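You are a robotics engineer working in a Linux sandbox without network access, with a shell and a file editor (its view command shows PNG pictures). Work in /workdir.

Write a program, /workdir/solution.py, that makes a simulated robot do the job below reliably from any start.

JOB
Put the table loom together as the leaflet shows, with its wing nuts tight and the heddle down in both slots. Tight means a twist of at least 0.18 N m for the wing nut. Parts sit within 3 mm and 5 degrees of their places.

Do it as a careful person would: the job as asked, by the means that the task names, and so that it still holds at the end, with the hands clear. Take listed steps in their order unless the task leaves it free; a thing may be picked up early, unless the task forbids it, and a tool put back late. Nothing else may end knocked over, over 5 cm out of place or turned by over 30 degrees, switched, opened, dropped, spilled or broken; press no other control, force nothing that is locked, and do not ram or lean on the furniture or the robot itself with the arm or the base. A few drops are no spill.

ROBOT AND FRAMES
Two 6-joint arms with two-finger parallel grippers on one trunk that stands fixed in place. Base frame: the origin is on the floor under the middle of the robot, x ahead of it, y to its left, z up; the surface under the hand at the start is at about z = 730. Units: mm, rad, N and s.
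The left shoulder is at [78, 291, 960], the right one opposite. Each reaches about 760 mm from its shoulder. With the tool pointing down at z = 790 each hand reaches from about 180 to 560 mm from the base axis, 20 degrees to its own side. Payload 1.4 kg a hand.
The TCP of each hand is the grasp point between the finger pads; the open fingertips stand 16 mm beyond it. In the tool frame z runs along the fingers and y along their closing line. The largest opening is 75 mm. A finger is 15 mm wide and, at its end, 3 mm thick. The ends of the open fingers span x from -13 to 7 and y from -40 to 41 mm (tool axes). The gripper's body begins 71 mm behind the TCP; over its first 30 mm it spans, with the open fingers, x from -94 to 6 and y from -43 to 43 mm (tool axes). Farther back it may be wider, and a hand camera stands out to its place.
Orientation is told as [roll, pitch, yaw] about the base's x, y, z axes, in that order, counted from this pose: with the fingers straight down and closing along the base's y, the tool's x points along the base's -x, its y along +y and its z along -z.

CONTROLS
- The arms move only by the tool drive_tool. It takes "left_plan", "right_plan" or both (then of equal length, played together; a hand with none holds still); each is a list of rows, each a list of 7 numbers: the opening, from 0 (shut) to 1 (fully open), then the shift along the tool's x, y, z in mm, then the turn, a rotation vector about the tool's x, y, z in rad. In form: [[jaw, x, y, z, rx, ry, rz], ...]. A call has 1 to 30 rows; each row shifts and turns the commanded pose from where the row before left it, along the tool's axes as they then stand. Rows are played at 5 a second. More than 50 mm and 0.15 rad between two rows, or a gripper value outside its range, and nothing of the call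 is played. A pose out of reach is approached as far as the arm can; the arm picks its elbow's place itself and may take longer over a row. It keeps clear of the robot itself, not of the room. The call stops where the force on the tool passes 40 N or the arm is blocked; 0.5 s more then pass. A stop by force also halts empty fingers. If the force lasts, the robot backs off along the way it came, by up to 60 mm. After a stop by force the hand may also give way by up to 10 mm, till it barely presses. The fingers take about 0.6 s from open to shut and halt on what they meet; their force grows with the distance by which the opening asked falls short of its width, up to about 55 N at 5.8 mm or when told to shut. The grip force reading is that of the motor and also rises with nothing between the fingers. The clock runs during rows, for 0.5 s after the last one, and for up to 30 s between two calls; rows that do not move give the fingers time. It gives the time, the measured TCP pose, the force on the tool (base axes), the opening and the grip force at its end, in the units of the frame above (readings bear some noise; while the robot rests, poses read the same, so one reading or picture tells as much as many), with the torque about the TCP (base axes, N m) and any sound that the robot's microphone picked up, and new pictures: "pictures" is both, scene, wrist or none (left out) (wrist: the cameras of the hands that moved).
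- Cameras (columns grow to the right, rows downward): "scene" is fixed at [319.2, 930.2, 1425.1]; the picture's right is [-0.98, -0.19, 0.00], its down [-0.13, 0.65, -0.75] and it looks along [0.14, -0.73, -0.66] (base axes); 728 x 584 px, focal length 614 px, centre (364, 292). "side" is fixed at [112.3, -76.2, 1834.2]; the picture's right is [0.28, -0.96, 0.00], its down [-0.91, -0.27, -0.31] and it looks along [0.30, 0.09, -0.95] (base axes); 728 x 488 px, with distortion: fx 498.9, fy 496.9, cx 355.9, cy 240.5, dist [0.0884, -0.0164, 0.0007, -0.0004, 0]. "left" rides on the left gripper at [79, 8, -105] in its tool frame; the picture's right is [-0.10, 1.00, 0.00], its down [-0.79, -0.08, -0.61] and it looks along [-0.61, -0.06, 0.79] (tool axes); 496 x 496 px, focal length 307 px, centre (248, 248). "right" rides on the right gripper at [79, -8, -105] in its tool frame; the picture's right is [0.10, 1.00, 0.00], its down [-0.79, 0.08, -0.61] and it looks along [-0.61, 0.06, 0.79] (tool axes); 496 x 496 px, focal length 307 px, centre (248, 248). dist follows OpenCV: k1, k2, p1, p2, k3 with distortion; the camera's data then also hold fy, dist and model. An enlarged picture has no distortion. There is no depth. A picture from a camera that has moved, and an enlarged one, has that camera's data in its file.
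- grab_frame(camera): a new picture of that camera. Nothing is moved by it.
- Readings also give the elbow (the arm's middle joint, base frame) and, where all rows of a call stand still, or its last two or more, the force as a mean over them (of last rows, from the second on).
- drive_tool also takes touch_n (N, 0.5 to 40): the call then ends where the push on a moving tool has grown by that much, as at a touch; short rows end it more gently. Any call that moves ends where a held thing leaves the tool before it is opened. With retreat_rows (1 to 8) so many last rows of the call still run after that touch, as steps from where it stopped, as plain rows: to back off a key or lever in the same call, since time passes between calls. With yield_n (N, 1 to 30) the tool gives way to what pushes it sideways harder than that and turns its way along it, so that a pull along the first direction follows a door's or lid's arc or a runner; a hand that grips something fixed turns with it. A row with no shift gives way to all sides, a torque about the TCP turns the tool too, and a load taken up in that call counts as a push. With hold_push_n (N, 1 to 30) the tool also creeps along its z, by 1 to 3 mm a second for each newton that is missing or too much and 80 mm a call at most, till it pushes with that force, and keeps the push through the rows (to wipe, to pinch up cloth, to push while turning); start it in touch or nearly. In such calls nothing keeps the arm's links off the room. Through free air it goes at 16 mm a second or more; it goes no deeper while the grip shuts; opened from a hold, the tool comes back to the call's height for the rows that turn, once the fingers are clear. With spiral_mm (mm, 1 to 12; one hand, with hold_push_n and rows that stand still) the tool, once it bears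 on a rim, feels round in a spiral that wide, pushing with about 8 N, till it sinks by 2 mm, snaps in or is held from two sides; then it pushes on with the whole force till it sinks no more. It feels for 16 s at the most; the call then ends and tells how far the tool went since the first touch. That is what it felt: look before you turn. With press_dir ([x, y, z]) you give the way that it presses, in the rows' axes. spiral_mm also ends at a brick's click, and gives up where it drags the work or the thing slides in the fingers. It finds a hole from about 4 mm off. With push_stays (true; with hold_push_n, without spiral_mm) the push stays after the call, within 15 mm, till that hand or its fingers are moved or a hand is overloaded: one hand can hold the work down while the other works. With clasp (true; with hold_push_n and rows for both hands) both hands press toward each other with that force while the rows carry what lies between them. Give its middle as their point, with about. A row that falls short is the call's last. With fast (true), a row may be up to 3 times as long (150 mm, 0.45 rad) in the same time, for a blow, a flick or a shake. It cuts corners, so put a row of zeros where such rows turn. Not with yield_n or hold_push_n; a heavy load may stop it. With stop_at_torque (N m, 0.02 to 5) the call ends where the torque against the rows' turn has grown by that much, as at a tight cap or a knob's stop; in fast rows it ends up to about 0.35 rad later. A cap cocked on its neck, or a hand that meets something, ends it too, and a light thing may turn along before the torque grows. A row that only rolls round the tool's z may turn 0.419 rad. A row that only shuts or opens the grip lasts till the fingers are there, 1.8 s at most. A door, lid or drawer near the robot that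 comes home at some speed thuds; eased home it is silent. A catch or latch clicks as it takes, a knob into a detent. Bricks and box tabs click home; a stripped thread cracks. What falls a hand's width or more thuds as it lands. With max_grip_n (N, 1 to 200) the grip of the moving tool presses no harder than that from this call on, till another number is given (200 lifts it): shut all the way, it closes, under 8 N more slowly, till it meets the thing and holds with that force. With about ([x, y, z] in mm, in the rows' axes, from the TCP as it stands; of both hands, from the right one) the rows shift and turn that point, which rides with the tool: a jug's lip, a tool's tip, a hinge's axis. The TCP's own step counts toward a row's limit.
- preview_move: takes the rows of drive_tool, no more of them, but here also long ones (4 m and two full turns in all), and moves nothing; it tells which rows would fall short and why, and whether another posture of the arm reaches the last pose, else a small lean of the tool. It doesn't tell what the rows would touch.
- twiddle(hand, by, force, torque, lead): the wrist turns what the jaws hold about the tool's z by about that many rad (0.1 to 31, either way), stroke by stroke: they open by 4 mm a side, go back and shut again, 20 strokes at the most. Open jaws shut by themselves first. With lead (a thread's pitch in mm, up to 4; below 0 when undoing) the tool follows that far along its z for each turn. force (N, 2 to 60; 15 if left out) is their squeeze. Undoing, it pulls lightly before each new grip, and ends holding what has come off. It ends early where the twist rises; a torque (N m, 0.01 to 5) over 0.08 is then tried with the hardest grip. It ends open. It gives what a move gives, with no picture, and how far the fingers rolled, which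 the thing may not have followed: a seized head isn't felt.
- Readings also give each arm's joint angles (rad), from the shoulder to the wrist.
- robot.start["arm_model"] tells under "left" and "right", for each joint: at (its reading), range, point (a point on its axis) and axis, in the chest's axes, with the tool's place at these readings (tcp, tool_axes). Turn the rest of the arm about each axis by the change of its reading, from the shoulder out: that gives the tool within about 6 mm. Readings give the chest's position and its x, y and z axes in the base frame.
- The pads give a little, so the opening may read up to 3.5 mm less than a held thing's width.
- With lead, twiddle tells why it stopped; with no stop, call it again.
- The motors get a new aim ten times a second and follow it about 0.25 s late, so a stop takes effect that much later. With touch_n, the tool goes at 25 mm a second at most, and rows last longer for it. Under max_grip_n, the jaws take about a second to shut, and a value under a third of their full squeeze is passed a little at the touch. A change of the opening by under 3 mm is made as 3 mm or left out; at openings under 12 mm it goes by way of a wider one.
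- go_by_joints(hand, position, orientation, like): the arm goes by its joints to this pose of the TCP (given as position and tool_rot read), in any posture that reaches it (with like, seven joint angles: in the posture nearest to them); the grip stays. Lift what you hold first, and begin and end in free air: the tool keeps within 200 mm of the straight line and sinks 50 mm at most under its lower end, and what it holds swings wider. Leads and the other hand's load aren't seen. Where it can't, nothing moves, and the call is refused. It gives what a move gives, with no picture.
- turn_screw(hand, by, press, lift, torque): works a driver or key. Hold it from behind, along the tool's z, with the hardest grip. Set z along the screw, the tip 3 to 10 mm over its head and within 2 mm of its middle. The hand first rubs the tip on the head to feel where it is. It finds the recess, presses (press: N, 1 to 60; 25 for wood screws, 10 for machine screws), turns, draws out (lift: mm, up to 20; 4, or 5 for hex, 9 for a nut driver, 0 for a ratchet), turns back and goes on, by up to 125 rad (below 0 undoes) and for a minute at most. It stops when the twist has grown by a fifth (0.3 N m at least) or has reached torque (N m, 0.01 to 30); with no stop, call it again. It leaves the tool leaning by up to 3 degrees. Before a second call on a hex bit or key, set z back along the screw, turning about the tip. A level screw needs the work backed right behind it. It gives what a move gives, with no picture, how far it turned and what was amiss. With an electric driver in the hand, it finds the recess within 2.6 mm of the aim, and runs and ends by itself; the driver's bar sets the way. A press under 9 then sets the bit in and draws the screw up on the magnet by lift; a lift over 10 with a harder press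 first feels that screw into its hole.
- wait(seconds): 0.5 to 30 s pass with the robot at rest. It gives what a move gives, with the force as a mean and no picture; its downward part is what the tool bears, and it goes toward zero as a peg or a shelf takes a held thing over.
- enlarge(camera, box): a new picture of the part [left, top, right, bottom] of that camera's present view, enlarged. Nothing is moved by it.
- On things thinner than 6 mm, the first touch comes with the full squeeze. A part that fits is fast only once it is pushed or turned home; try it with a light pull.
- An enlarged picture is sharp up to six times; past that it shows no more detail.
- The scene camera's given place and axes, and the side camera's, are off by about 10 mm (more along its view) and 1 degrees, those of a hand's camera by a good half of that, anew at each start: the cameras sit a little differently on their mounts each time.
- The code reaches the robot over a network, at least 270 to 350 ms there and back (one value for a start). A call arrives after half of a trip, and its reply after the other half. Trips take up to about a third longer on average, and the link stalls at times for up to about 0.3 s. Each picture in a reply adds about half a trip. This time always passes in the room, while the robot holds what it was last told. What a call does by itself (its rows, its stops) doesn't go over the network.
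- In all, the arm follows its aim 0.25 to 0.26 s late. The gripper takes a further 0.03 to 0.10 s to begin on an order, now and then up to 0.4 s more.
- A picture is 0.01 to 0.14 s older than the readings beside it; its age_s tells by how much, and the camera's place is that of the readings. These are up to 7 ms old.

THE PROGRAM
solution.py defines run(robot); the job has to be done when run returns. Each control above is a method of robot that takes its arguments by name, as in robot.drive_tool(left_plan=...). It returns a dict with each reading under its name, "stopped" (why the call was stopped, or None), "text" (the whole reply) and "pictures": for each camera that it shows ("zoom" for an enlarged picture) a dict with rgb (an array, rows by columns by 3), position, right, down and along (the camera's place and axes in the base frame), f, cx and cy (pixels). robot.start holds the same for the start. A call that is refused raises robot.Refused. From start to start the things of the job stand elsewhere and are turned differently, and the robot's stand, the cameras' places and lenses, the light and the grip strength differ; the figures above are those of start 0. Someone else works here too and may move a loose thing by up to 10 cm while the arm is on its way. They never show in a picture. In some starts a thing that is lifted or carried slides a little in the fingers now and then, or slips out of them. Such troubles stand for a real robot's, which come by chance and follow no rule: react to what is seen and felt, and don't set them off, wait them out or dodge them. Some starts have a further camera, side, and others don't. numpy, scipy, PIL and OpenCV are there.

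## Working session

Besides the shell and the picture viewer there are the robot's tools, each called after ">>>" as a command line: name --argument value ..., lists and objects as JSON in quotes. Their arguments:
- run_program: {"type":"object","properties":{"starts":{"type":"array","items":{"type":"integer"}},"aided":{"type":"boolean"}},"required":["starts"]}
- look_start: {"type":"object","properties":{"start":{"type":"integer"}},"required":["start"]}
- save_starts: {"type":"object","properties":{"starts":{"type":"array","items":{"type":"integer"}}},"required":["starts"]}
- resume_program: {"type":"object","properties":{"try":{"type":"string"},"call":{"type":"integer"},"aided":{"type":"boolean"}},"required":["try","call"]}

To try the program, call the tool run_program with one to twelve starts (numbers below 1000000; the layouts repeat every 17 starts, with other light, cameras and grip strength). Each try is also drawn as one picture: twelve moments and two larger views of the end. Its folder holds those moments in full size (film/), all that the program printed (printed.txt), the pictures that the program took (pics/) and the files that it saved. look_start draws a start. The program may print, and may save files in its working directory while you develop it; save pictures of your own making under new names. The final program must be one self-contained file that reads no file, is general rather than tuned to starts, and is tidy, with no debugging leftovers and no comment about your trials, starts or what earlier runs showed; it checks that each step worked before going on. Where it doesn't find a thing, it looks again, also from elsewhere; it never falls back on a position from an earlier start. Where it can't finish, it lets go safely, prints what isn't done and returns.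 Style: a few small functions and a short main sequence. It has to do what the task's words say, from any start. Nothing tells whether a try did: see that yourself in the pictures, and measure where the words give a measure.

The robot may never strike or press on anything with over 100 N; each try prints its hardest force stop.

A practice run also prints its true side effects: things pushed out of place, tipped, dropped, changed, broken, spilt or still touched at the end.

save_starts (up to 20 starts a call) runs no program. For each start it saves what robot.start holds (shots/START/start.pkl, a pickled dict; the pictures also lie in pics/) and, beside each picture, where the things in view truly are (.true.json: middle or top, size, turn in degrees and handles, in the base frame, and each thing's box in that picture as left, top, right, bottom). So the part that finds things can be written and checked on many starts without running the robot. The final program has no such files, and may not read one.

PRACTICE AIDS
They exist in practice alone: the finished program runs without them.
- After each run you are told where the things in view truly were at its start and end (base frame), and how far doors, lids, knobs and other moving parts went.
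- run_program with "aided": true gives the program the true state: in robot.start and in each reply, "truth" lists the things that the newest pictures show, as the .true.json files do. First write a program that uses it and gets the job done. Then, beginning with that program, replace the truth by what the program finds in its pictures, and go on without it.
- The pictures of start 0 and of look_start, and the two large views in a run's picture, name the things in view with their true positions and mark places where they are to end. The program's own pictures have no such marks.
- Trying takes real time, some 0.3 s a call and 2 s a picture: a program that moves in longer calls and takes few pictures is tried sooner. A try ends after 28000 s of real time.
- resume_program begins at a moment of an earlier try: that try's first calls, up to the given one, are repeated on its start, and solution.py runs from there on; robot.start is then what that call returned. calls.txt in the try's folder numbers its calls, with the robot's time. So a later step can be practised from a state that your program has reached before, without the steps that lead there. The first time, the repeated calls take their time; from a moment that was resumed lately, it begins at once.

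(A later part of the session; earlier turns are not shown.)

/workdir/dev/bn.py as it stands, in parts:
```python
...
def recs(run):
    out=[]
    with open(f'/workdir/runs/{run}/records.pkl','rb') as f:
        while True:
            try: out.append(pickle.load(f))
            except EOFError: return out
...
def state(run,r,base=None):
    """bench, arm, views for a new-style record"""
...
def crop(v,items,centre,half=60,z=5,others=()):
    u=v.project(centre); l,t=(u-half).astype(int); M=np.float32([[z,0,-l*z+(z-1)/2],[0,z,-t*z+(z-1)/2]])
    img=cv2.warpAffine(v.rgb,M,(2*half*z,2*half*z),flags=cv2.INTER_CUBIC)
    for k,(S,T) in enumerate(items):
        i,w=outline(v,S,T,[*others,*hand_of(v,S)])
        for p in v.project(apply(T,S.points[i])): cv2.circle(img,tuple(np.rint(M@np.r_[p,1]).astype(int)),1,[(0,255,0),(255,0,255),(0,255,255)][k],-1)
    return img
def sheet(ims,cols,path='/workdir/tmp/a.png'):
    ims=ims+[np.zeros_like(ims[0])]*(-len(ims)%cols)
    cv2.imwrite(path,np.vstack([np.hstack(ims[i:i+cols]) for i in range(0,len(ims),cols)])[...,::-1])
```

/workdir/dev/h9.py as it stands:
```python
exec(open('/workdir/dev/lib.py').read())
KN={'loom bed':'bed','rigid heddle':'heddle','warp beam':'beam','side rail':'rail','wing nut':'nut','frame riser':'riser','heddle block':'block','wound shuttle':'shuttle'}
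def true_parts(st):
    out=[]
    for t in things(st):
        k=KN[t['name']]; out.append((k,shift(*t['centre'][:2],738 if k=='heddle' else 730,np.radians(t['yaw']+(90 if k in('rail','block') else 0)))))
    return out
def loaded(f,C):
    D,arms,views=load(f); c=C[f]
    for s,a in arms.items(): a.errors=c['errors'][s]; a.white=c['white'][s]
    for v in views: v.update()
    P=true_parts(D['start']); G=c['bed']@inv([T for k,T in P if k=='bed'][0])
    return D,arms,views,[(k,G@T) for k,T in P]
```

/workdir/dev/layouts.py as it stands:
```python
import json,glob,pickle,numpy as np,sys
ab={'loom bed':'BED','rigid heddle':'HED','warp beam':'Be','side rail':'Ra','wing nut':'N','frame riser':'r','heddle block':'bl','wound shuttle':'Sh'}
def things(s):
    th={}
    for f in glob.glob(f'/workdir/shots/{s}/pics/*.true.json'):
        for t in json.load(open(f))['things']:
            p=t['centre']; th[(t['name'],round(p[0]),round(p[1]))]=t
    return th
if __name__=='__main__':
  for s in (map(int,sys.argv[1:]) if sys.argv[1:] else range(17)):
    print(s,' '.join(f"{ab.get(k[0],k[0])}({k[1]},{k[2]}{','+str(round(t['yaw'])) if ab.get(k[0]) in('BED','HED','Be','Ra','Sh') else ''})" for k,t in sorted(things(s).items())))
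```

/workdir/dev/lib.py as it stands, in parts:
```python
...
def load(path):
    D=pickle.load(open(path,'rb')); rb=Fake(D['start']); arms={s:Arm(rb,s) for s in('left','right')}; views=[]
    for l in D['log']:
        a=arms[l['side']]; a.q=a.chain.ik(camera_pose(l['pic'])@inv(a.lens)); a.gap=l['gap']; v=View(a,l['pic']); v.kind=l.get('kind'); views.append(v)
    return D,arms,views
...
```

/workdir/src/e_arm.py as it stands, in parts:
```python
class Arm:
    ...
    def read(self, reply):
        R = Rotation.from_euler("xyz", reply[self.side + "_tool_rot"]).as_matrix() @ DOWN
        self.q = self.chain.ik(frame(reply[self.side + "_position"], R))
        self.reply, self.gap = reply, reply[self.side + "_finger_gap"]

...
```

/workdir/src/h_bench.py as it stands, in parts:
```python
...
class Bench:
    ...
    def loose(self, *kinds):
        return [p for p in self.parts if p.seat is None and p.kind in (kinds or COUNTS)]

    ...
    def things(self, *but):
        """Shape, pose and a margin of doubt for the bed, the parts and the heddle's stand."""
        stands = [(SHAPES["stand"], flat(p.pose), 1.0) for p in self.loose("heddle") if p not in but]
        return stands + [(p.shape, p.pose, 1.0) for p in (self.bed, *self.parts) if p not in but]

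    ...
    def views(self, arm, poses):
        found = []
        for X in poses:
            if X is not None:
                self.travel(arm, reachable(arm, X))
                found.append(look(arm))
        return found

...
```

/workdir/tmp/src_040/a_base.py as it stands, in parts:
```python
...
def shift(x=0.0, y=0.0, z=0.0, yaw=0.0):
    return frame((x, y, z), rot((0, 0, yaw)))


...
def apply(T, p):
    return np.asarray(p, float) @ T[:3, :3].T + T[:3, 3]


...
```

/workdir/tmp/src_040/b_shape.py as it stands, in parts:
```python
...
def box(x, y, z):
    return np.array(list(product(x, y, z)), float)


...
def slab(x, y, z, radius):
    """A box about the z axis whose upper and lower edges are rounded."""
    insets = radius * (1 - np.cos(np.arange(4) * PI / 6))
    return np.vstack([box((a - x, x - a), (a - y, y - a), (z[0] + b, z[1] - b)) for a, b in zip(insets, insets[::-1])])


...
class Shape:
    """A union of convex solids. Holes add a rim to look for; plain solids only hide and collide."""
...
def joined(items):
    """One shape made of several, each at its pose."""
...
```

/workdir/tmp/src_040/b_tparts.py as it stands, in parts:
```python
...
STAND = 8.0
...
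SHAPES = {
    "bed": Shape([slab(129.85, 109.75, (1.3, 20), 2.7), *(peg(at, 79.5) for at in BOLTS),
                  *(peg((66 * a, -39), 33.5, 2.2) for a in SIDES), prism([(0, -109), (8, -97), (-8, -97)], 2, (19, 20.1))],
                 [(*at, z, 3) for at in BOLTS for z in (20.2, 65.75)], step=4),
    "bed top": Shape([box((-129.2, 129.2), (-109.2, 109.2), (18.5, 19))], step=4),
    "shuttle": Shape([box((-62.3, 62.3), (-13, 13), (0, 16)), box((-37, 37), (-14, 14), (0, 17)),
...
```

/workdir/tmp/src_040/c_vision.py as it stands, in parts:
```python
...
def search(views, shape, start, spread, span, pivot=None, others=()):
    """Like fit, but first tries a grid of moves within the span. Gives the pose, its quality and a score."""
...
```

```bash
cd /workdir; cat tmp/heddle_main.py; cat dev/mock.py; for s in 1700 1706 1705; do echo == $s; cat runs/041_start$s/notes.txt | grep -v "show\|found\|spare" | cut -c1-220 | tail -40; done
```

```text
def run(robot):
    robot = Logged(robot)
    bench = Bench(robot)
    try:
        bench.explore(0)
        bring_bed(bench)
        save(bench, f"bench{robot.n}.pkl")
        part, seat = bench.loose("heddle")[0], SEATS["heddle"][0][0]
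        plan = direct_plan(bench, part, part.pose, seat)
        G = plan.grasp.pose
        note("GRASP", G[:3, 3], G[:3, 2], plan.arm.slack(plan.source @ G))
        pick(bench, plan)
        look(plan.arm); note("TRUE", robot.near(part.pose, "heddle"))
        robot.grab_frame(camera="scene")
        seat = inv(bench.bed.pose) @ plan.target
        arm, gate, ears = plan.arm, raised(seat, 14), shift(z=50)
        aim = approach(bench, plan, gate, 85) @ ears
        for z in 70, 30, 0:
            stroke(arm, raised(aim @ inv(plan.held @ ears), z), 13)
            bed = measure(bench, plan)
            here = inv(bed @ gate @ ears) @ arm.pose() @ plan.held @ ears
            note("stroke heddle", z, untwist(here) * DEG, "err", true_error(bench, bed))
            aim = aim @ shift(*-0.8 * here[:2, 3], 0, -0.8 * yaw_of(here))
        robot.grab_frame(camera="scene")
        arm.move(raised(arm.pose(), 30), step=5)
        release(bench)
    except Trouble as trouble:
        note("TROUBLE", trouble, "call", robot.n, robot.all())
    robot.grab_frame(camera="scene"); note("END", robot.all())
exec(open('/workdir/dev/h9.py').read()); exec(open('/workdir/dev/save.py').read())
import faulthandler; faulthandler.dump_traceback_later(int(os.environ.get("TL",500)),exit=True)
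os.chdir('/workdir/tmp')
def save(*a): pass
def record(*a,**k): pass
def show(*a,**k): pass
def true_error(*a): pass
def note(*a):
    if a[0] in os.environ.get('V','').split(','): print(*a)
IMG=np.random.RandomState(0).randint(100,110,(496,496,3)).astype(np.uint8)
class View0(View):
    def __init__(s,arm,p):
        s.arm,s.q,s.gap=arm,arm.q,arm.gap; s.rgb,s.f=IMG,307; s.centre=np.array([248,248.]); s.size=np.array([496,496]); s.n=0; s.update()
View=View0
def search(views,shape,start,*a,**k): return start,0.8,0.0
def fit(views,shape,start,spread,*a,**k):
    if shape is SHAPES['nut'] and spread[0]==0.4: return raised(start,-0.9),0.8,np.eye(6)
    return start,0.8,np.eye(6)
def match(kind,views,T,others=()): return T,0.8
class Mock:
    class Refused(Exception): pass
    n=0; rows=0
    def near(s,*a): return ''
    def setup(s,b): s.b=b; s.X={a.side:a.chain.fk(a.q) for a in b.arms}; s.q={a.side:a.q for a in b.arms}; s.gap={'left':75,'right':75}; s.tq=0; s.clock=0
    def reply(s):
        r=dict(stopped=None,text='',clock=s.clock)
        for k,X in s.X.items():
            X=s.b.arms[k=='right'].chain.fk(s.q[k])
            r[k+'_position']=X[:3,3]; r[k+'_tool_rot']=Rotation.from_matrix(X[:3,:3]@DOWN).as_euler('xyz'); r[k+'_finger_gap']=s.gap[k]; r[k+'_force']=[0,0,0]; r[k+'_wrist_torque']=[0,0,s.tq]
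        return r
    def drive_tool(s,left_plan=None,right_plan=None,fast=False,**o):
        s.n+=1; side='left' if left_plan else 'right'; rows=left_plan or right_plan; assert 1<=len(rows)<=30; s.rows+=len(rows)
        arm=s.b.arms[side=='right']
        for r in rows:
            assert all(type(v) is float for v in r) and 0<=r[0]<=1
            if norm(r[1:4])>50*(1+2*fast) or norm(r[4:])>0.15*(1+2*fast): print('ROW TOO LONG',norm(r[1:4]),norm(r[4:]),[f.function for f in pyinspect.stack()[1:7]])
            s.X[side]=s.X[side]@twist(np.array(r[1:])); q=arm.chain.ik(s.X[side]); s.q[side]=np.clip(s.q[side],q-0.9*Arm.FRICTION,q+0.9*Arm.FRICTION)
        q=arm.chain.ik(s.X[side])
        if arm.leeway(arm.pose(q))<-2: print('BODY',arm.leeway(arm.pose(q)),[f.function for f in pyinspect.stack()[1:7]])
        fs=[f.function for f in pyinspect.stack(0)]
        s.gap[side]=75*rows[-1][0] or (30 if 'wrench' in fs else 12.5 if s.b.carried is None else s.b.carried.grasp.settled.width)
        s.tq=s.tq+0.15 if 'wrench' in fs else 0
        return s.reply()
    def pic(s,side):
        C=s.b.arms[side=='right'].chain.fk(s.q[side])@s.b.arms[side=='right'].lens; s.n+=1
        return dict(position=C[:3,3],right=C[:3,0],down=C[:3,1],along=C[:3,2])
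    def grab_frame(s,camera): return dict(pictures={camera:s.pic(camera)})
    def enlarge(s,camera,box):
        assert 0<=box[0]<box[2]<=496 and 0<=box[1]<box[3]<=496,box
        return dict(pictures={'zoom':s.pic(camera)})
for n in sys.argv[1:]:
    t0=time.time(); m=Mock(); b=restore(m,n if n.endswith('pkl') else f'b{n}.pkl'); m.setup(b)
    for a in b.arms: a.read(m.reply()); a.anchor()
    try: assemble(b)
    except Trouble as t: print('TROUBLE',t); release(b)
    report(b); print(n,'calls',m.n,'rows',m.rows,round(time.time()-t0),'s',flush=True)
== 1700
bed [432.4  198.98] -95.01 12
bed [431.36 198.41] -95.55 18
bed [433.81 197.36] -95.68 18
GRASP [-53.25  -1.28  68.47] [ 0.43  0.13 -0.89] 0.25
PLAN heddle left [641. 212.] [434. 197. 760.] 1.58 1.74 call 50 t 5282.43
inspect heddle [ 1.56 -0.26 -0.8 ] 0.19 0.72 0
inspect heddle [-0.3  -0.87 -0.18] -0.11 0.67 0
at grasp [-0.2  -1.6  -1.48] [ 1.42  0.24 -1.31] F [-0.1, -0.2, 1.5]
gripped 7.1 9.0
lifted 7.1
TRUE ['heddle[632, 206, 800] -68/7']
   end -1.0 [0.04 0.04 0.15 0.2  0.1  0.05 0.01 0.07 0.03 0.04 0.04 0.05] [-6.25]
   held 0.43 [-6.1  -0.8   4.39 -0.13 -0.18 -0.06] 7.1
   bed 0.82 [ 0.62 -0.22  0.33  0.13 -0.09 -0.18]
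   end -1.0 [0.05 0.08 0.15 0.21 0.12 0.02 0.05 0.05 0.06 0.06 0.03 0.05] [-6.5]
   held 0.46 [-6.1  -0.95  4.39 -0.05 -0.18  0.11] 7.1
   bed 0.83 [-1.97  0.09 -0.31  0.   -0.07  0.26]
stroke heddle 70 [ 2.   -0.7  59.61 -0.1   0.09 -0.34] err [ 7.9 -0.1 -7.4  0. ]
   end -1.0 [0.02 0.08 0.15 0.17 0.1  0.03 0.04 0.02 0.01 0.02 0.02 0.03] [-6.5]
   held 0.46 [-6.32 -0.99  4.5  -0.03 -0.18  0.18] 7.1
   bed 0.82 [-0.05 -0.1  -0.31  0.03 -0.09  0.08]
stroke heddle 30 [ 1.18 -0.25 19.83 -0.1  -0.06 -0.04] err [ 8.3 -0.5 -7.2  0. ]
   end -1.0 [0.02 0.05 0.12 0.16 0.06 0.06 0.01 0.04 0.03 0.01 0.02 0.03] [-6.25]
   held 0.47 [-6.32 -0.99  4.5  -0.05 -0.18  0.16] 7.1
   bed 0.81 [ 0.21 -0.03 -0.41  0.05 -0.11 -0.06]
stroke heddle 0 [ 0.6   0.63 -9.64  0.07 -0.05  0.03] err [ 7.7  0.4 -7.6  0. ]
   end -1.0 [0.07 0.08 0.15 0.17 0.13 0.07 0.02 0.02 0.03 0.01 0.02 0.01] [-5.25]
   held 0.47 [-5.2  -1.18  3.96  0.07 -0.18  0.44] 7.1
down [ 1.21 -1.93 10.1   0.38 -0.44  0.18] F [-1.0, 0.7, 7.1]
inspect heddle [ 8.56 -0.95 -1.16] -1.34 0.42 0
TRUE ['heddle[638, 207, 783] -67/8']
END bed[427, 194, 770] -96/0; riser[474, 21, 737] 82/0; riser[318, -149, 737] 143/0; riser[478, -78, 737] -104/0; riser[400, -36, 737] -21/0; rail[574, 489, 746] -81/0; rail[569, 577, 746] -104/0; beam[563, 369, 741] -1/
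== 1706
bed [478.65  23.78] -89.86 16
bed [479.2   24.21] -89.89 21
bed [478.99  23.85] -89.99 22
bed goal [458.99  23.85] []
TOW (-105, -85) [-20.   0.   0.] left [1.5707963267948966, 0] 0.3 call 53
   bed 0.8 [-1.83 -0.15  0.39 -0.12 -0.    0.28]
towed [-15.     1.66   0.96] F [5.5, -1.2, -2.4]
towed [-8.93  3.39 -3.05] F [6.5, -1.5, -2.2]
towed [-6.01  3.78 -3.7 ] F [7.7, 0.0, -0.9]
towed [-4.06  2.   -1.6 ] F [5.3, 0.0, 0.0]
   bed 0.78 [ 0.91  1.99  0.7  -0.09 -0.15 -0.07]
bed now [470.91  24.88] -87.13
GRASP [-70.25   3.73  67.72] [ 0.43 -0.39 -0.81] 0.17
PLAN heddle right [675.  21.] [471.  25. 760.] 3.53 3.82 call 66 t 5389.72
inspect heddle [ 1.42  4.84 -2.44] 0.12 0.64 0
inspect heddle [-0.04 -2.24  0.1 ] -0.26 0.67 0
at grasp [-0.32 -0.35  7.1 ] [ 3.07  2.81 15.88] F [1.1, 0.6, 0.2]
inspect heddle [ 0.05 -0.05  0.28] -0.04 0.67 0
at grasp [-0.38 -0.13  4.47] [ 2.64  2.34 13.08] F [4.7, 2.5, 0.3]
inspect heddle [ 0.37 -0.31  0.16] -0.01 0.68 0
at grasp [ 2.87  1.89 11.89] [ 5.18  4.53 20.61] F [4.4, 2.6, 1.2]
inspect heddle [-0.75  0.72 -0.16] 0.06 0.66 0
at grasp [-0.66  0.14  7.98] [ 4.65  3.51 17.03] F [3.5, 2.1, 0.2]
TROUBLE the hand does not get at the heddle call 80 bed[469, 29, 770] -86/0; riser[376, -371, 737] -86/0; riser[642, -385, 737] -25/0; riser[327, -237, 737] -37/0; riser[644, -197, 737] 145/0; rail[458, 298, 746] 91/0; r
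END bed[469, 29, 770] -86/0; riser[376, -371, 737] -86/0; riser[642, -385, 737] -25/0; riser[327, -237, 737] -37/0; riser[644, -197, 737] 145/0; rail[458, 298, 746] 91/0; rail[442, 403, 746] -115/0; beam[417, 210, 741] -
== 1705
bed [468.76   0.92] -88.87 14
bed [469.85   0.72] -88.81 19
bed [469.88   0.71] -88.81 19
GRASP [-70.25  -2.53  68.19] [ 0.43  0.27 -0.86] 0.09
PLAN heddle left [639.  24.] [470.   1. 760.] 2.62 3.27 call 52 t 5376.8
inspect heddle [ 4.45 -3.11 -1.15] 0.27 0.69 0
inspect heddle [ 1.52 -1.18 -0.67] 0.04 0.68 0
at grasp [ 3.05 -2.51 -7.17] [ 2.87 -0.12 -6.44] F [-9.1, 3.2, 0.3]
inspect heddle [ 6.31 -1.51  3.28] 0.16 0.26 0
TROUBLE the heddle is not where it should be call 59 bed[467, 0, 770] -89/0; riser[353, -341, 737] 180/0; riser[306, -256, 737] 13/0; riser[319, 56, 737] -107/0; riser[368, -198, 737] -86/0; rail[462, 366, 746] -98/0; ra
END bed[467, 0, 770] -89/0; riser[353, -341, 737] 180/0; riser[306, -256, 737] 13/0; riser[319, 56, 737] -107/0; riser[368, -198, 737] -86/0; rail[462, 366, 746] -98/0; rail[401, 440, 746] 96/0; beam[562, 194, 741] 6/0; 
```

```bash
cd /workdir; for s in 1700 1709 1710 1711 1712 1714 1715; do echo == $s; cat runs/041_start$s/notes.txt | grep "GRASP\|PLAN heddle\|inspect heddle\|at grasp\|stroke heddle\|held\|^down\|TRUE" | cut -c1-150 | awk 'NR<=6 || /stroke|down|TRUE/ || NR==7'; done; cat dev/hp1.py; cat dev/bn.py
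```

```text
== 1700
GRASP [-53.25  -1.28  68.47] [ 0.43  0.13 -0.89] 0.25
PLAN heddle left [641. 212.] [434. 197. 760.] 1.58 1.74 call 50 t 5282.43
inspect heddle [ 1.56 -0.26 -0.8 ] 0.19 0.72 0
inspect heddle [-0.3  -0.87 -0.18] -0.11 0.67 0
at grasp [-0.2  -1.6  -1.48] [ 1.42  0.24 -1.31] F [-0.1, -0.2, 1.5]
TRUE ['heddle[632, 206, 800] -68/7']
   held 0.43 [-6.1  -0.8   4.39 -0.13 -0.18 -0.06] 7.1
stroke heddle 70 [ 2.   -0.7  59.61 -0.1   0.09 -0.34] err [ 7.9 -0.1 -7.4  0. ]
stroke heddle 30 [ 1.18 -0.25 19.83 -0.1  -0.06 -0.04] err [ 8.3 -0.5 -7.2  0. ]
stroke heddle 0 [ 0.6   0.63 -9.64  0.07 -0.05  0.03] err [ 7.7  0.4 -7.6  0. ]
down [ 1.21 -1.93 10.1   0.38 -0.44  0.18] F [-1.0, 0.7, 7.1]
TRUE ['heddle[638, 207, 783] -67/8']
== 1709
GRASP [-53.25  -2.53  68.19] [ 0.43  0.27 -0.86] 0.14
PLAN heddle left [670. 202.] [438. 118. 760.] 2.47 2.85 call 78 t 5405.92
inspect heddle [ 1.43 -2.46 -2.05] 0.53 0.65 0
inspect heddle [-0.12 -1.35 -0.87] -0.08 0.65 0
at grasp [ 0.06 -1.77 -3.58] [ 0.83  0.22 -2.65] F [0.1, 0.5, 1.6]
inspect heddle [-0.7  -1.68  0.06] -0.18 0.65 0
at grasp [ 0.64  0.45 -2.12] [ 2.02  2.39 -2.13] F [-0.5, 0.5, 1.9]
TRUE ['heddle[669, 201, 790] -74/15']
stroke heddle 70 [ 1.01 -1.16 56.91 -0.09  0.24  0.13] err [-3.4 -0.1 -4.1  0. ]
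stroke heddle 30 [-0.63 -1.38 18.02 -0.08  0.27 -0.49] err [-2.8  0.4 -3.   0. ]
stroke heddle 0 [  0.66   0.27 -11.57  -0.56   0.28   0.27] err [-2.5  0.5 -3.6  1. ]
down [-14.92 -65.84 -12.33  -2.34  -0.4    0.19] F [-0.7, 1.4, 3.8]
TRUE ['heddle[612, 202, 764] -74/0']
== 1710
GRASP [-51.91  -1.38  69.15] [ 0.3   0.14 -0.94] 0.18
PLAN heddle left [591. 122.] [429. 126. 760.] 1.35 1.65 call 52 t 5374.39
inspect heddle [ 0.84  0.63 -3.3 ] 0.18 0.71 0
inspect heddle [0.97 0.15 1.38] -0.14 0.68 0
at grasp [ 1.39 -1.    1.71] [-1.98 -0.31  0.37] F [-0.3, -0.1, 1.7]
TRUE ['heddle[583, 123, 799] -91/7']
   held 0.65 [-3.53 -0.32 -0.47 -0.27 -0.01  0.21] 7.0
stroke heddle 70 [ 2.07 -0.86 57.89 -0.08 -0.26 -0.62] err [ 3.1  0.1 -4.1  1. ]
stroke heddle 30 [ 0.22  0.85 17.49 -0.19 -0.19  0.28] err [ 3.3 -0.2 -4.5  1. ]
stroke heddle 0 [ -0.56  -0.71 -12.99   0.01  -0.21  -0.21] err [ 3.5  0.3 -4.   1. ]
down [ -0.67 -12.37  13.2    1.26  -0.35  -0.2 ] F [-1.5, 0.3, 9.8]
== 1711
GRASP [-53.25  -3.73  67.72] [ 0.43  0.39 -0.81] 0.08
PLAN heddle left [664.  37.] [458. -17. 760.] 3.38 4.02 call 53 t 5327.02
inspect heddle [-2.71 -0.3  -5.19] 0.44 0.58 0
inspect heddle [-0.4  -1.54 -2.43] 0.03 0.66 0
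at grasp [ 0.13 -2.45 -4.37] [ 0.68  0.69 -1.86] F [-0.3, 0.2, 0.7]
inspect heddle [-1.32 -2.85  0.18] -0.23 0.63 0
at grasp [-0.44 -2.6  -0.44] [ 1.26  1.12 -0.55] F [1.2, -0.4, 1.9]
TRUE ['heddle[663, 38, 795] -94/25']
stroke heddle 70 [-0.72 -2.28 56.03 -0.07  0.21 -0.06] err [-0.1  0.3 -2.   0. ]
stroke heddle 30 [ 0.26 -0.04 21.62  0.33  0.04  0.06] err [ 0.8  0.  -1.4  1. ]
stroke heddle 0 [  0.18   0.15 -10.77   0.4    0.06  -0.27] err [-0.2  0.7 -1.8  1. ]
down [ -20.24 -133.78   13.29   -6.44   -0.87    0.78] F [-4.6, 4.0, 13.1]
TRUE ['heddle[539, 75, 793] -94/7']
== 1712
GRASP [-50.48  -2.88  69.3 ] [ 0.15  0.29 -0.94] 0.12
PLAN heddle left [648. 207.] [466. 129. 760.] 2.02 2.53 call 65 t 5383.71
inspect heddle [ 0.44  0.22 -1.99] 0.4 0.73 0
inspect heddle [0.11 1.77 0.38] 0.04 0.69 0
at grasp [1.97 0.76 4.21] [ 0.06 -1.    3.84] F [-2.4, 0.5, -0.3]
inspect heddle [-0.01 -2.05 -0.69] -0.08 0.67 0
at grasp [ 0.83 -1.57  0.96] [ 0.47 -0.33  4.73] F [0.4, 0.2, 1.4]
TRUE ['heddle[652, 208, 803] -88/16']
stroke heddle 70 [-0.12  3.3  56.56  0.43  0.28 -0.08] err [ 2.2 -0.4 -4.4  0. ]
stroke heddle 30 [ 1.88  0.33 16.24  0.18 -0.02  0.02] err [ 2.  -0.6 -4.8  0. ]
stroke heddle 0 [  1.83  -1.13 -13.19   0.23  -0.08  -0.61] err [ 2.8 -1.  -4.2  0. ]
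down [ -3.77 -67.34   5.    -0.28   0.03  -0.38] F [-0.6, -0.8, 8.3]
TRUE ['heddle[596, 203, 764] -92/0']
== 1714
GRASP [-70.25  -2.53  68.19] [ 0.43  0.27 -0.86] 0.13
PLAN heddle left [644.  47.] [461.  27. 760.] 2.62 3.04 call 51 t 5309.53
inspect heddle [ 1.13  0.3  -1.56] 0.16 0.7 0
inspect heddle [-0.15 -0.35 -0.11] -0.07 0.7 0
at grasp [ 0.53 -0.51 -3.36] [ 3.5  -0.64  5.76] F [3.7, -0.7, 1.7]
inspect heddle [-0.05 -0.55 -0.28] -0.05 0.66 0
at grasp [-0.57  0.25 -0.88] [2.81 0.18 5.81] F [-0.5, -0.3, 1.3]
TRUE ['heddle[653, 48, 793] -83/15']
== 1715
GRASP [-49.   0.  70.] [ 0.  0. -1.] 0.26
PLAN heddle left [548. 151.] [383.  92. 760.] 0.0 0.13 call 53 t 5321.25
inspect heddle [ 1.3  -1.22 -1.46] 0.25 0.69 0
inspect heddle [ 0.19 -1.07 -0.65] -0.15 0.68 0
at grasp [-1.41 -1.31 -3.04] [-1.92  0.55 -2.39] F [-0.6, 0.0, 1.4]
inspect heddle [-0.6  -2.05 -0.14] -0.19 0.69 0
at grasp [ 0.02 -1.5  -2.59] [-1.13  1.12 -2.45] F [-0.2, 0.6, 1.2]
TRUE ['heddle[537, 144, 802] -80/0']
stroke heddle 70 [-0.02  0.54 58.17  0.15 -0.15  0.13] err [ 1.   0.6 -2.8  0. ]
stroke heddle 30 [ 1.55  1.08 17.68  0.16 -0.23 -0.24] err [ 0.6  0.1 -2.3  0. ]
stroke heddle 0 [  0.69  -0.18 -13.24   0.05  -0.22  -0.18] err [ 0.8  0.8 -2.2  0. ]
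down [ 0.8   2.01 14.08  0.57 -0.03  0.1 ] F [2.7, -1.7, 9.2]
TRUE ['heddle[540, 146, 772] -80/10']
exec(open('/workdir/dev/h9.py').read()); exec(open('/workdir/dev/save.py').read())
import layouts
b=restore(None,'tmp/b1.pkl')
for a in b.arms: a.errors[:]=0; print(a.chain.foot)
for n in range(17):
    P=true_parts({'truth':list(layouts.things(n).values())}); T=[T for k,T in P if k=='heddle'][0]; B=[T for k,T in P if k=='bed'][0]
    out=[]
    for off in (48,65,80):
        GRIPS['heddle']=(60,(off,)); best={}
        for arm,tilt,lean,turn in product(b.arms,(0,.15,.3,.45,-.2),(0,*LEANS),turns(2)):
            g=Grasp('heddle',off,tilt,0,lean); s=ease(arm,T@turn@g.pose,10)
            if s>0.04:
                s2=max(ease(arm,B@shift(z=30)@t@g.settled.pose,28) for t in turns(2))
                if s2>0.05: best.setdefault(arm.side[0],[]).append((round(g.cost,2),tilt,lean,round(s,2)))
        out.append({k:min(v)[1:] for k,v in best.items()})
    print(n,T[:2,3].round(),round(57.3*yaw_of(T)),'bed',B[:2,3],round(57.3*yaw_of(B)),*[str(o).replace('np.float64','') for o in out])
exec(open('/workdir/dev/bm.py').read())
def recs(run):
    out=[]
    with open(f'/workdir/runs/{run}/records.pkl','rb') as f:
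        while True:
            try: out.append(pickle.load(f))
            except EOFError: return out
_C={}
def state(run,r,base=None):
    """bench, arm, views for a new-style record"""
    if run not in _C: _C[run]=first_bench(base or run),hand_pics(run)[1 if base else 0:]
    b,pics=_C[run]; arm=b.arms[r['side']=='right']; b.parts=[]; b.bed.pose=r['bed'].copy()
    for k,pose,seat in r['parts']:
        p=Part(k,pose); p.seat=seat; b.parts.append(p)
    key=(run,len(b.seated()))
    if _C.get('key')!=key:
        b.loom=b.bed.shape
        for p in b.seated()[:1]: b.fix(p,p.seat)
        _C['key']=key
    return b,arm,[view_of(arm,pics[n-1],gap) for n,gap in r['views']]
def crop(v,items,centre,half=60,z=5,others=()):
    u=v.project(centre); l,t=(u-half).astype(int); M=np.float32([[z,0,-l*z+(z-1)/2],[0,z,-t*z+(z-1)/2]])
    img=cv2.warpAffine(v.rgb,M,(2*half*z,2*half*z),flags=cv2.INTER_CUBIC)
    for k,(S,T) in enumerate(items):
        i,w=outline(v,S,T,[*others,*hand_of(v,S)])
        for p in v.project(apply(T,S.points[i])): cv2.circle(img,tuple(np.rint(M@np.r_[p,1]).astype(int)),1,[(0,255,0),(255,0,255),(0,255,255)][k],-1)
    return img
def sheet(ims,cols,path='/workdir/tmp/a.png'):
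    ims=ims+[np.zeros_like(ims[0])]*(-len(ims)%cols)
    cv2.imwrite(path,np.vstack([np.hstack(ims[i:i+cols]) for i in range(0,len(ims),cols)])[...,::-1])
```

```bash
cd /workdir; cat > tmp/st.py <<'EOF'
exec(open('/workdir/dev/bn.py').read())
ims=[]
for s in (1700,1710,1712,1715):
    run=f'041_start{s}'
    rs=[r for r in recs(run) if r['tag']=='inspect' and r['kind']=='heddle']
    r=rs[1]; b,arm,views=state(run,r); v=views[0]
    ims.append(crop(v,[(SHAPES['heddle on stand'],r['result'])],apply(r['result'],(0,0,10)),half=150,z=2))
sheet(ims,2)
EOF
python tmp/st.py; python - <<'EOF'
import json,glob
d=json.load(open(glob.glob('/workdir/shots/0/pics/*scene.true.json')[0]))
for t in (d['things'] if isinstance(d,dict) else d):
    if 'hed' in t['name'] or 'stand' in t['name']: print(t)
EOF
```

```text
{'name': 'heddle block', 'centre': [411.0, 13.0, 751.0], 'size': [22.0, 50.0, 42.0], 'yaw': 89.0, 'tilt': 0, 'foot_top_z': [730.0, 772.0], 'box': [396, 236, 425, 264]}
{'name': 'heddle block', 'centre': [531.0, -130.0, 751.0], 'size': [22.0, 50.0, 42.0], 'yaw': -89.0, 'tilt': 0, 'foot_top_z': [730.0, 772.0], 'box': [349, 189, 375, 214]}
{'name': 'rigid heddle', 'centre': [634.0, 206.0, 772.0], 'size': [232.0, 8.0, 68.0], 'yaw': -67.0, 'tilt': 0, 'foot_top_z': [738.0, 806.0], 'box': [250, 236, 269, 347]}
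```

View /workdir/tmp/a.png

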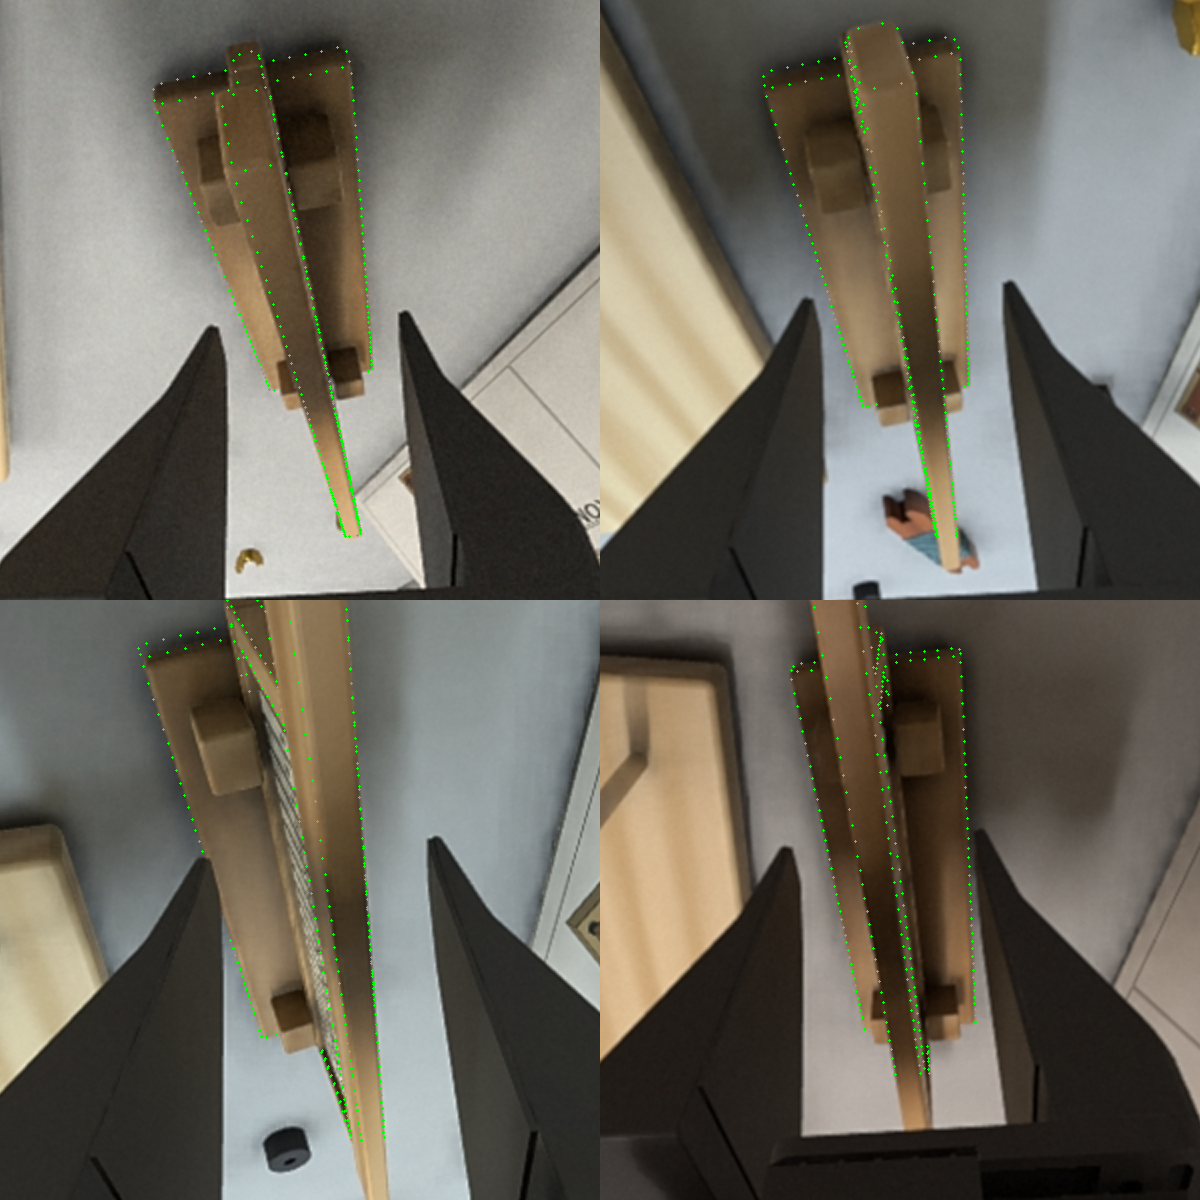

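```bash
cd /workdir; cat > tmp/st.py <<'EOF'
exec(open('/workdir/dev/bn.py').read())
ERR={1700:-7.4,1709:-3.5,1710:-4.2,1711:-1.8,1712:-4.4,1715:-2.4}
def variant(x,y,r,h=8):
    plate=slab(x,y,(0,h),r) if r else box((-x,x),(-y,y),(0,h))
    return joined([(SHAPES["heddle"], np.eye(4)), (Shape([plate], plain=[box((-70, 70), (-17, 17), (7, 26))]), shift(z=-STAND))])
V={'old':variant(80,25,0),'r2':variant(80,25,2),'r3':variant(80,25,3),'r3 24.5':variant(79.5,24.5,3),'24':variant(79,24,0),'r2 24':variant(79,24,2)}
out={k:[] for k in V}
for s,e in ERR.items():
    run=f'041_start{s}'
    rs=recs(run); i=[n for n,r in enumerate(rs) if r['tag']=='measure'][0]
    r=[r for r in rs[:i] if r['tag']=='inspect' and r['kind']=='heddle'][-1]; b,arm,views=state(run,r)
    part=b.loose('heddle')[0]; others=b.things(part)
    for k,S in V.items():
        T=r['result']
        for _ in range(2): T,q,sc=search(views,S,T,(5,5,4,.001,.001,.25),(9,7,0,0,0,4/S.radius),None,others)
        out[k].append((e+(T-r['result'])[2,3],q))
for k,v in out.items(): v=np.array(v); print(k,v[:,0].round(1),v[:,0].mean().round(1),v[:,0].std().round(1),v[:,1].mean().round(2))
EOF
python tmp/st.py
```

```text
old [-7.4 -3.5 -4.3 -1.9 -4.5 -2.4] -4.0 1.8 0.67
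r2 [-5.8 -2.2 -2.5 -1.8 -3.2 -0.8] -2.7 1.5 0.68
r3 [-4.9 -1.6 -1.7 -1.8 -2.7 -0.1] -2.1 1.5 0.68
r3 24.5 [-2.4  0.1  0.7 -1.  -0.3  3.5] 0.1 1.8 0.65
24 [-2.4  0.6  0.9 -0.1 -0.2  4.2] 0.5 2.0 0.65
r2 24 [-0.7  1.3  2.5 -0.2 -0.3  5.9] 1.4 2.3 0.64
```

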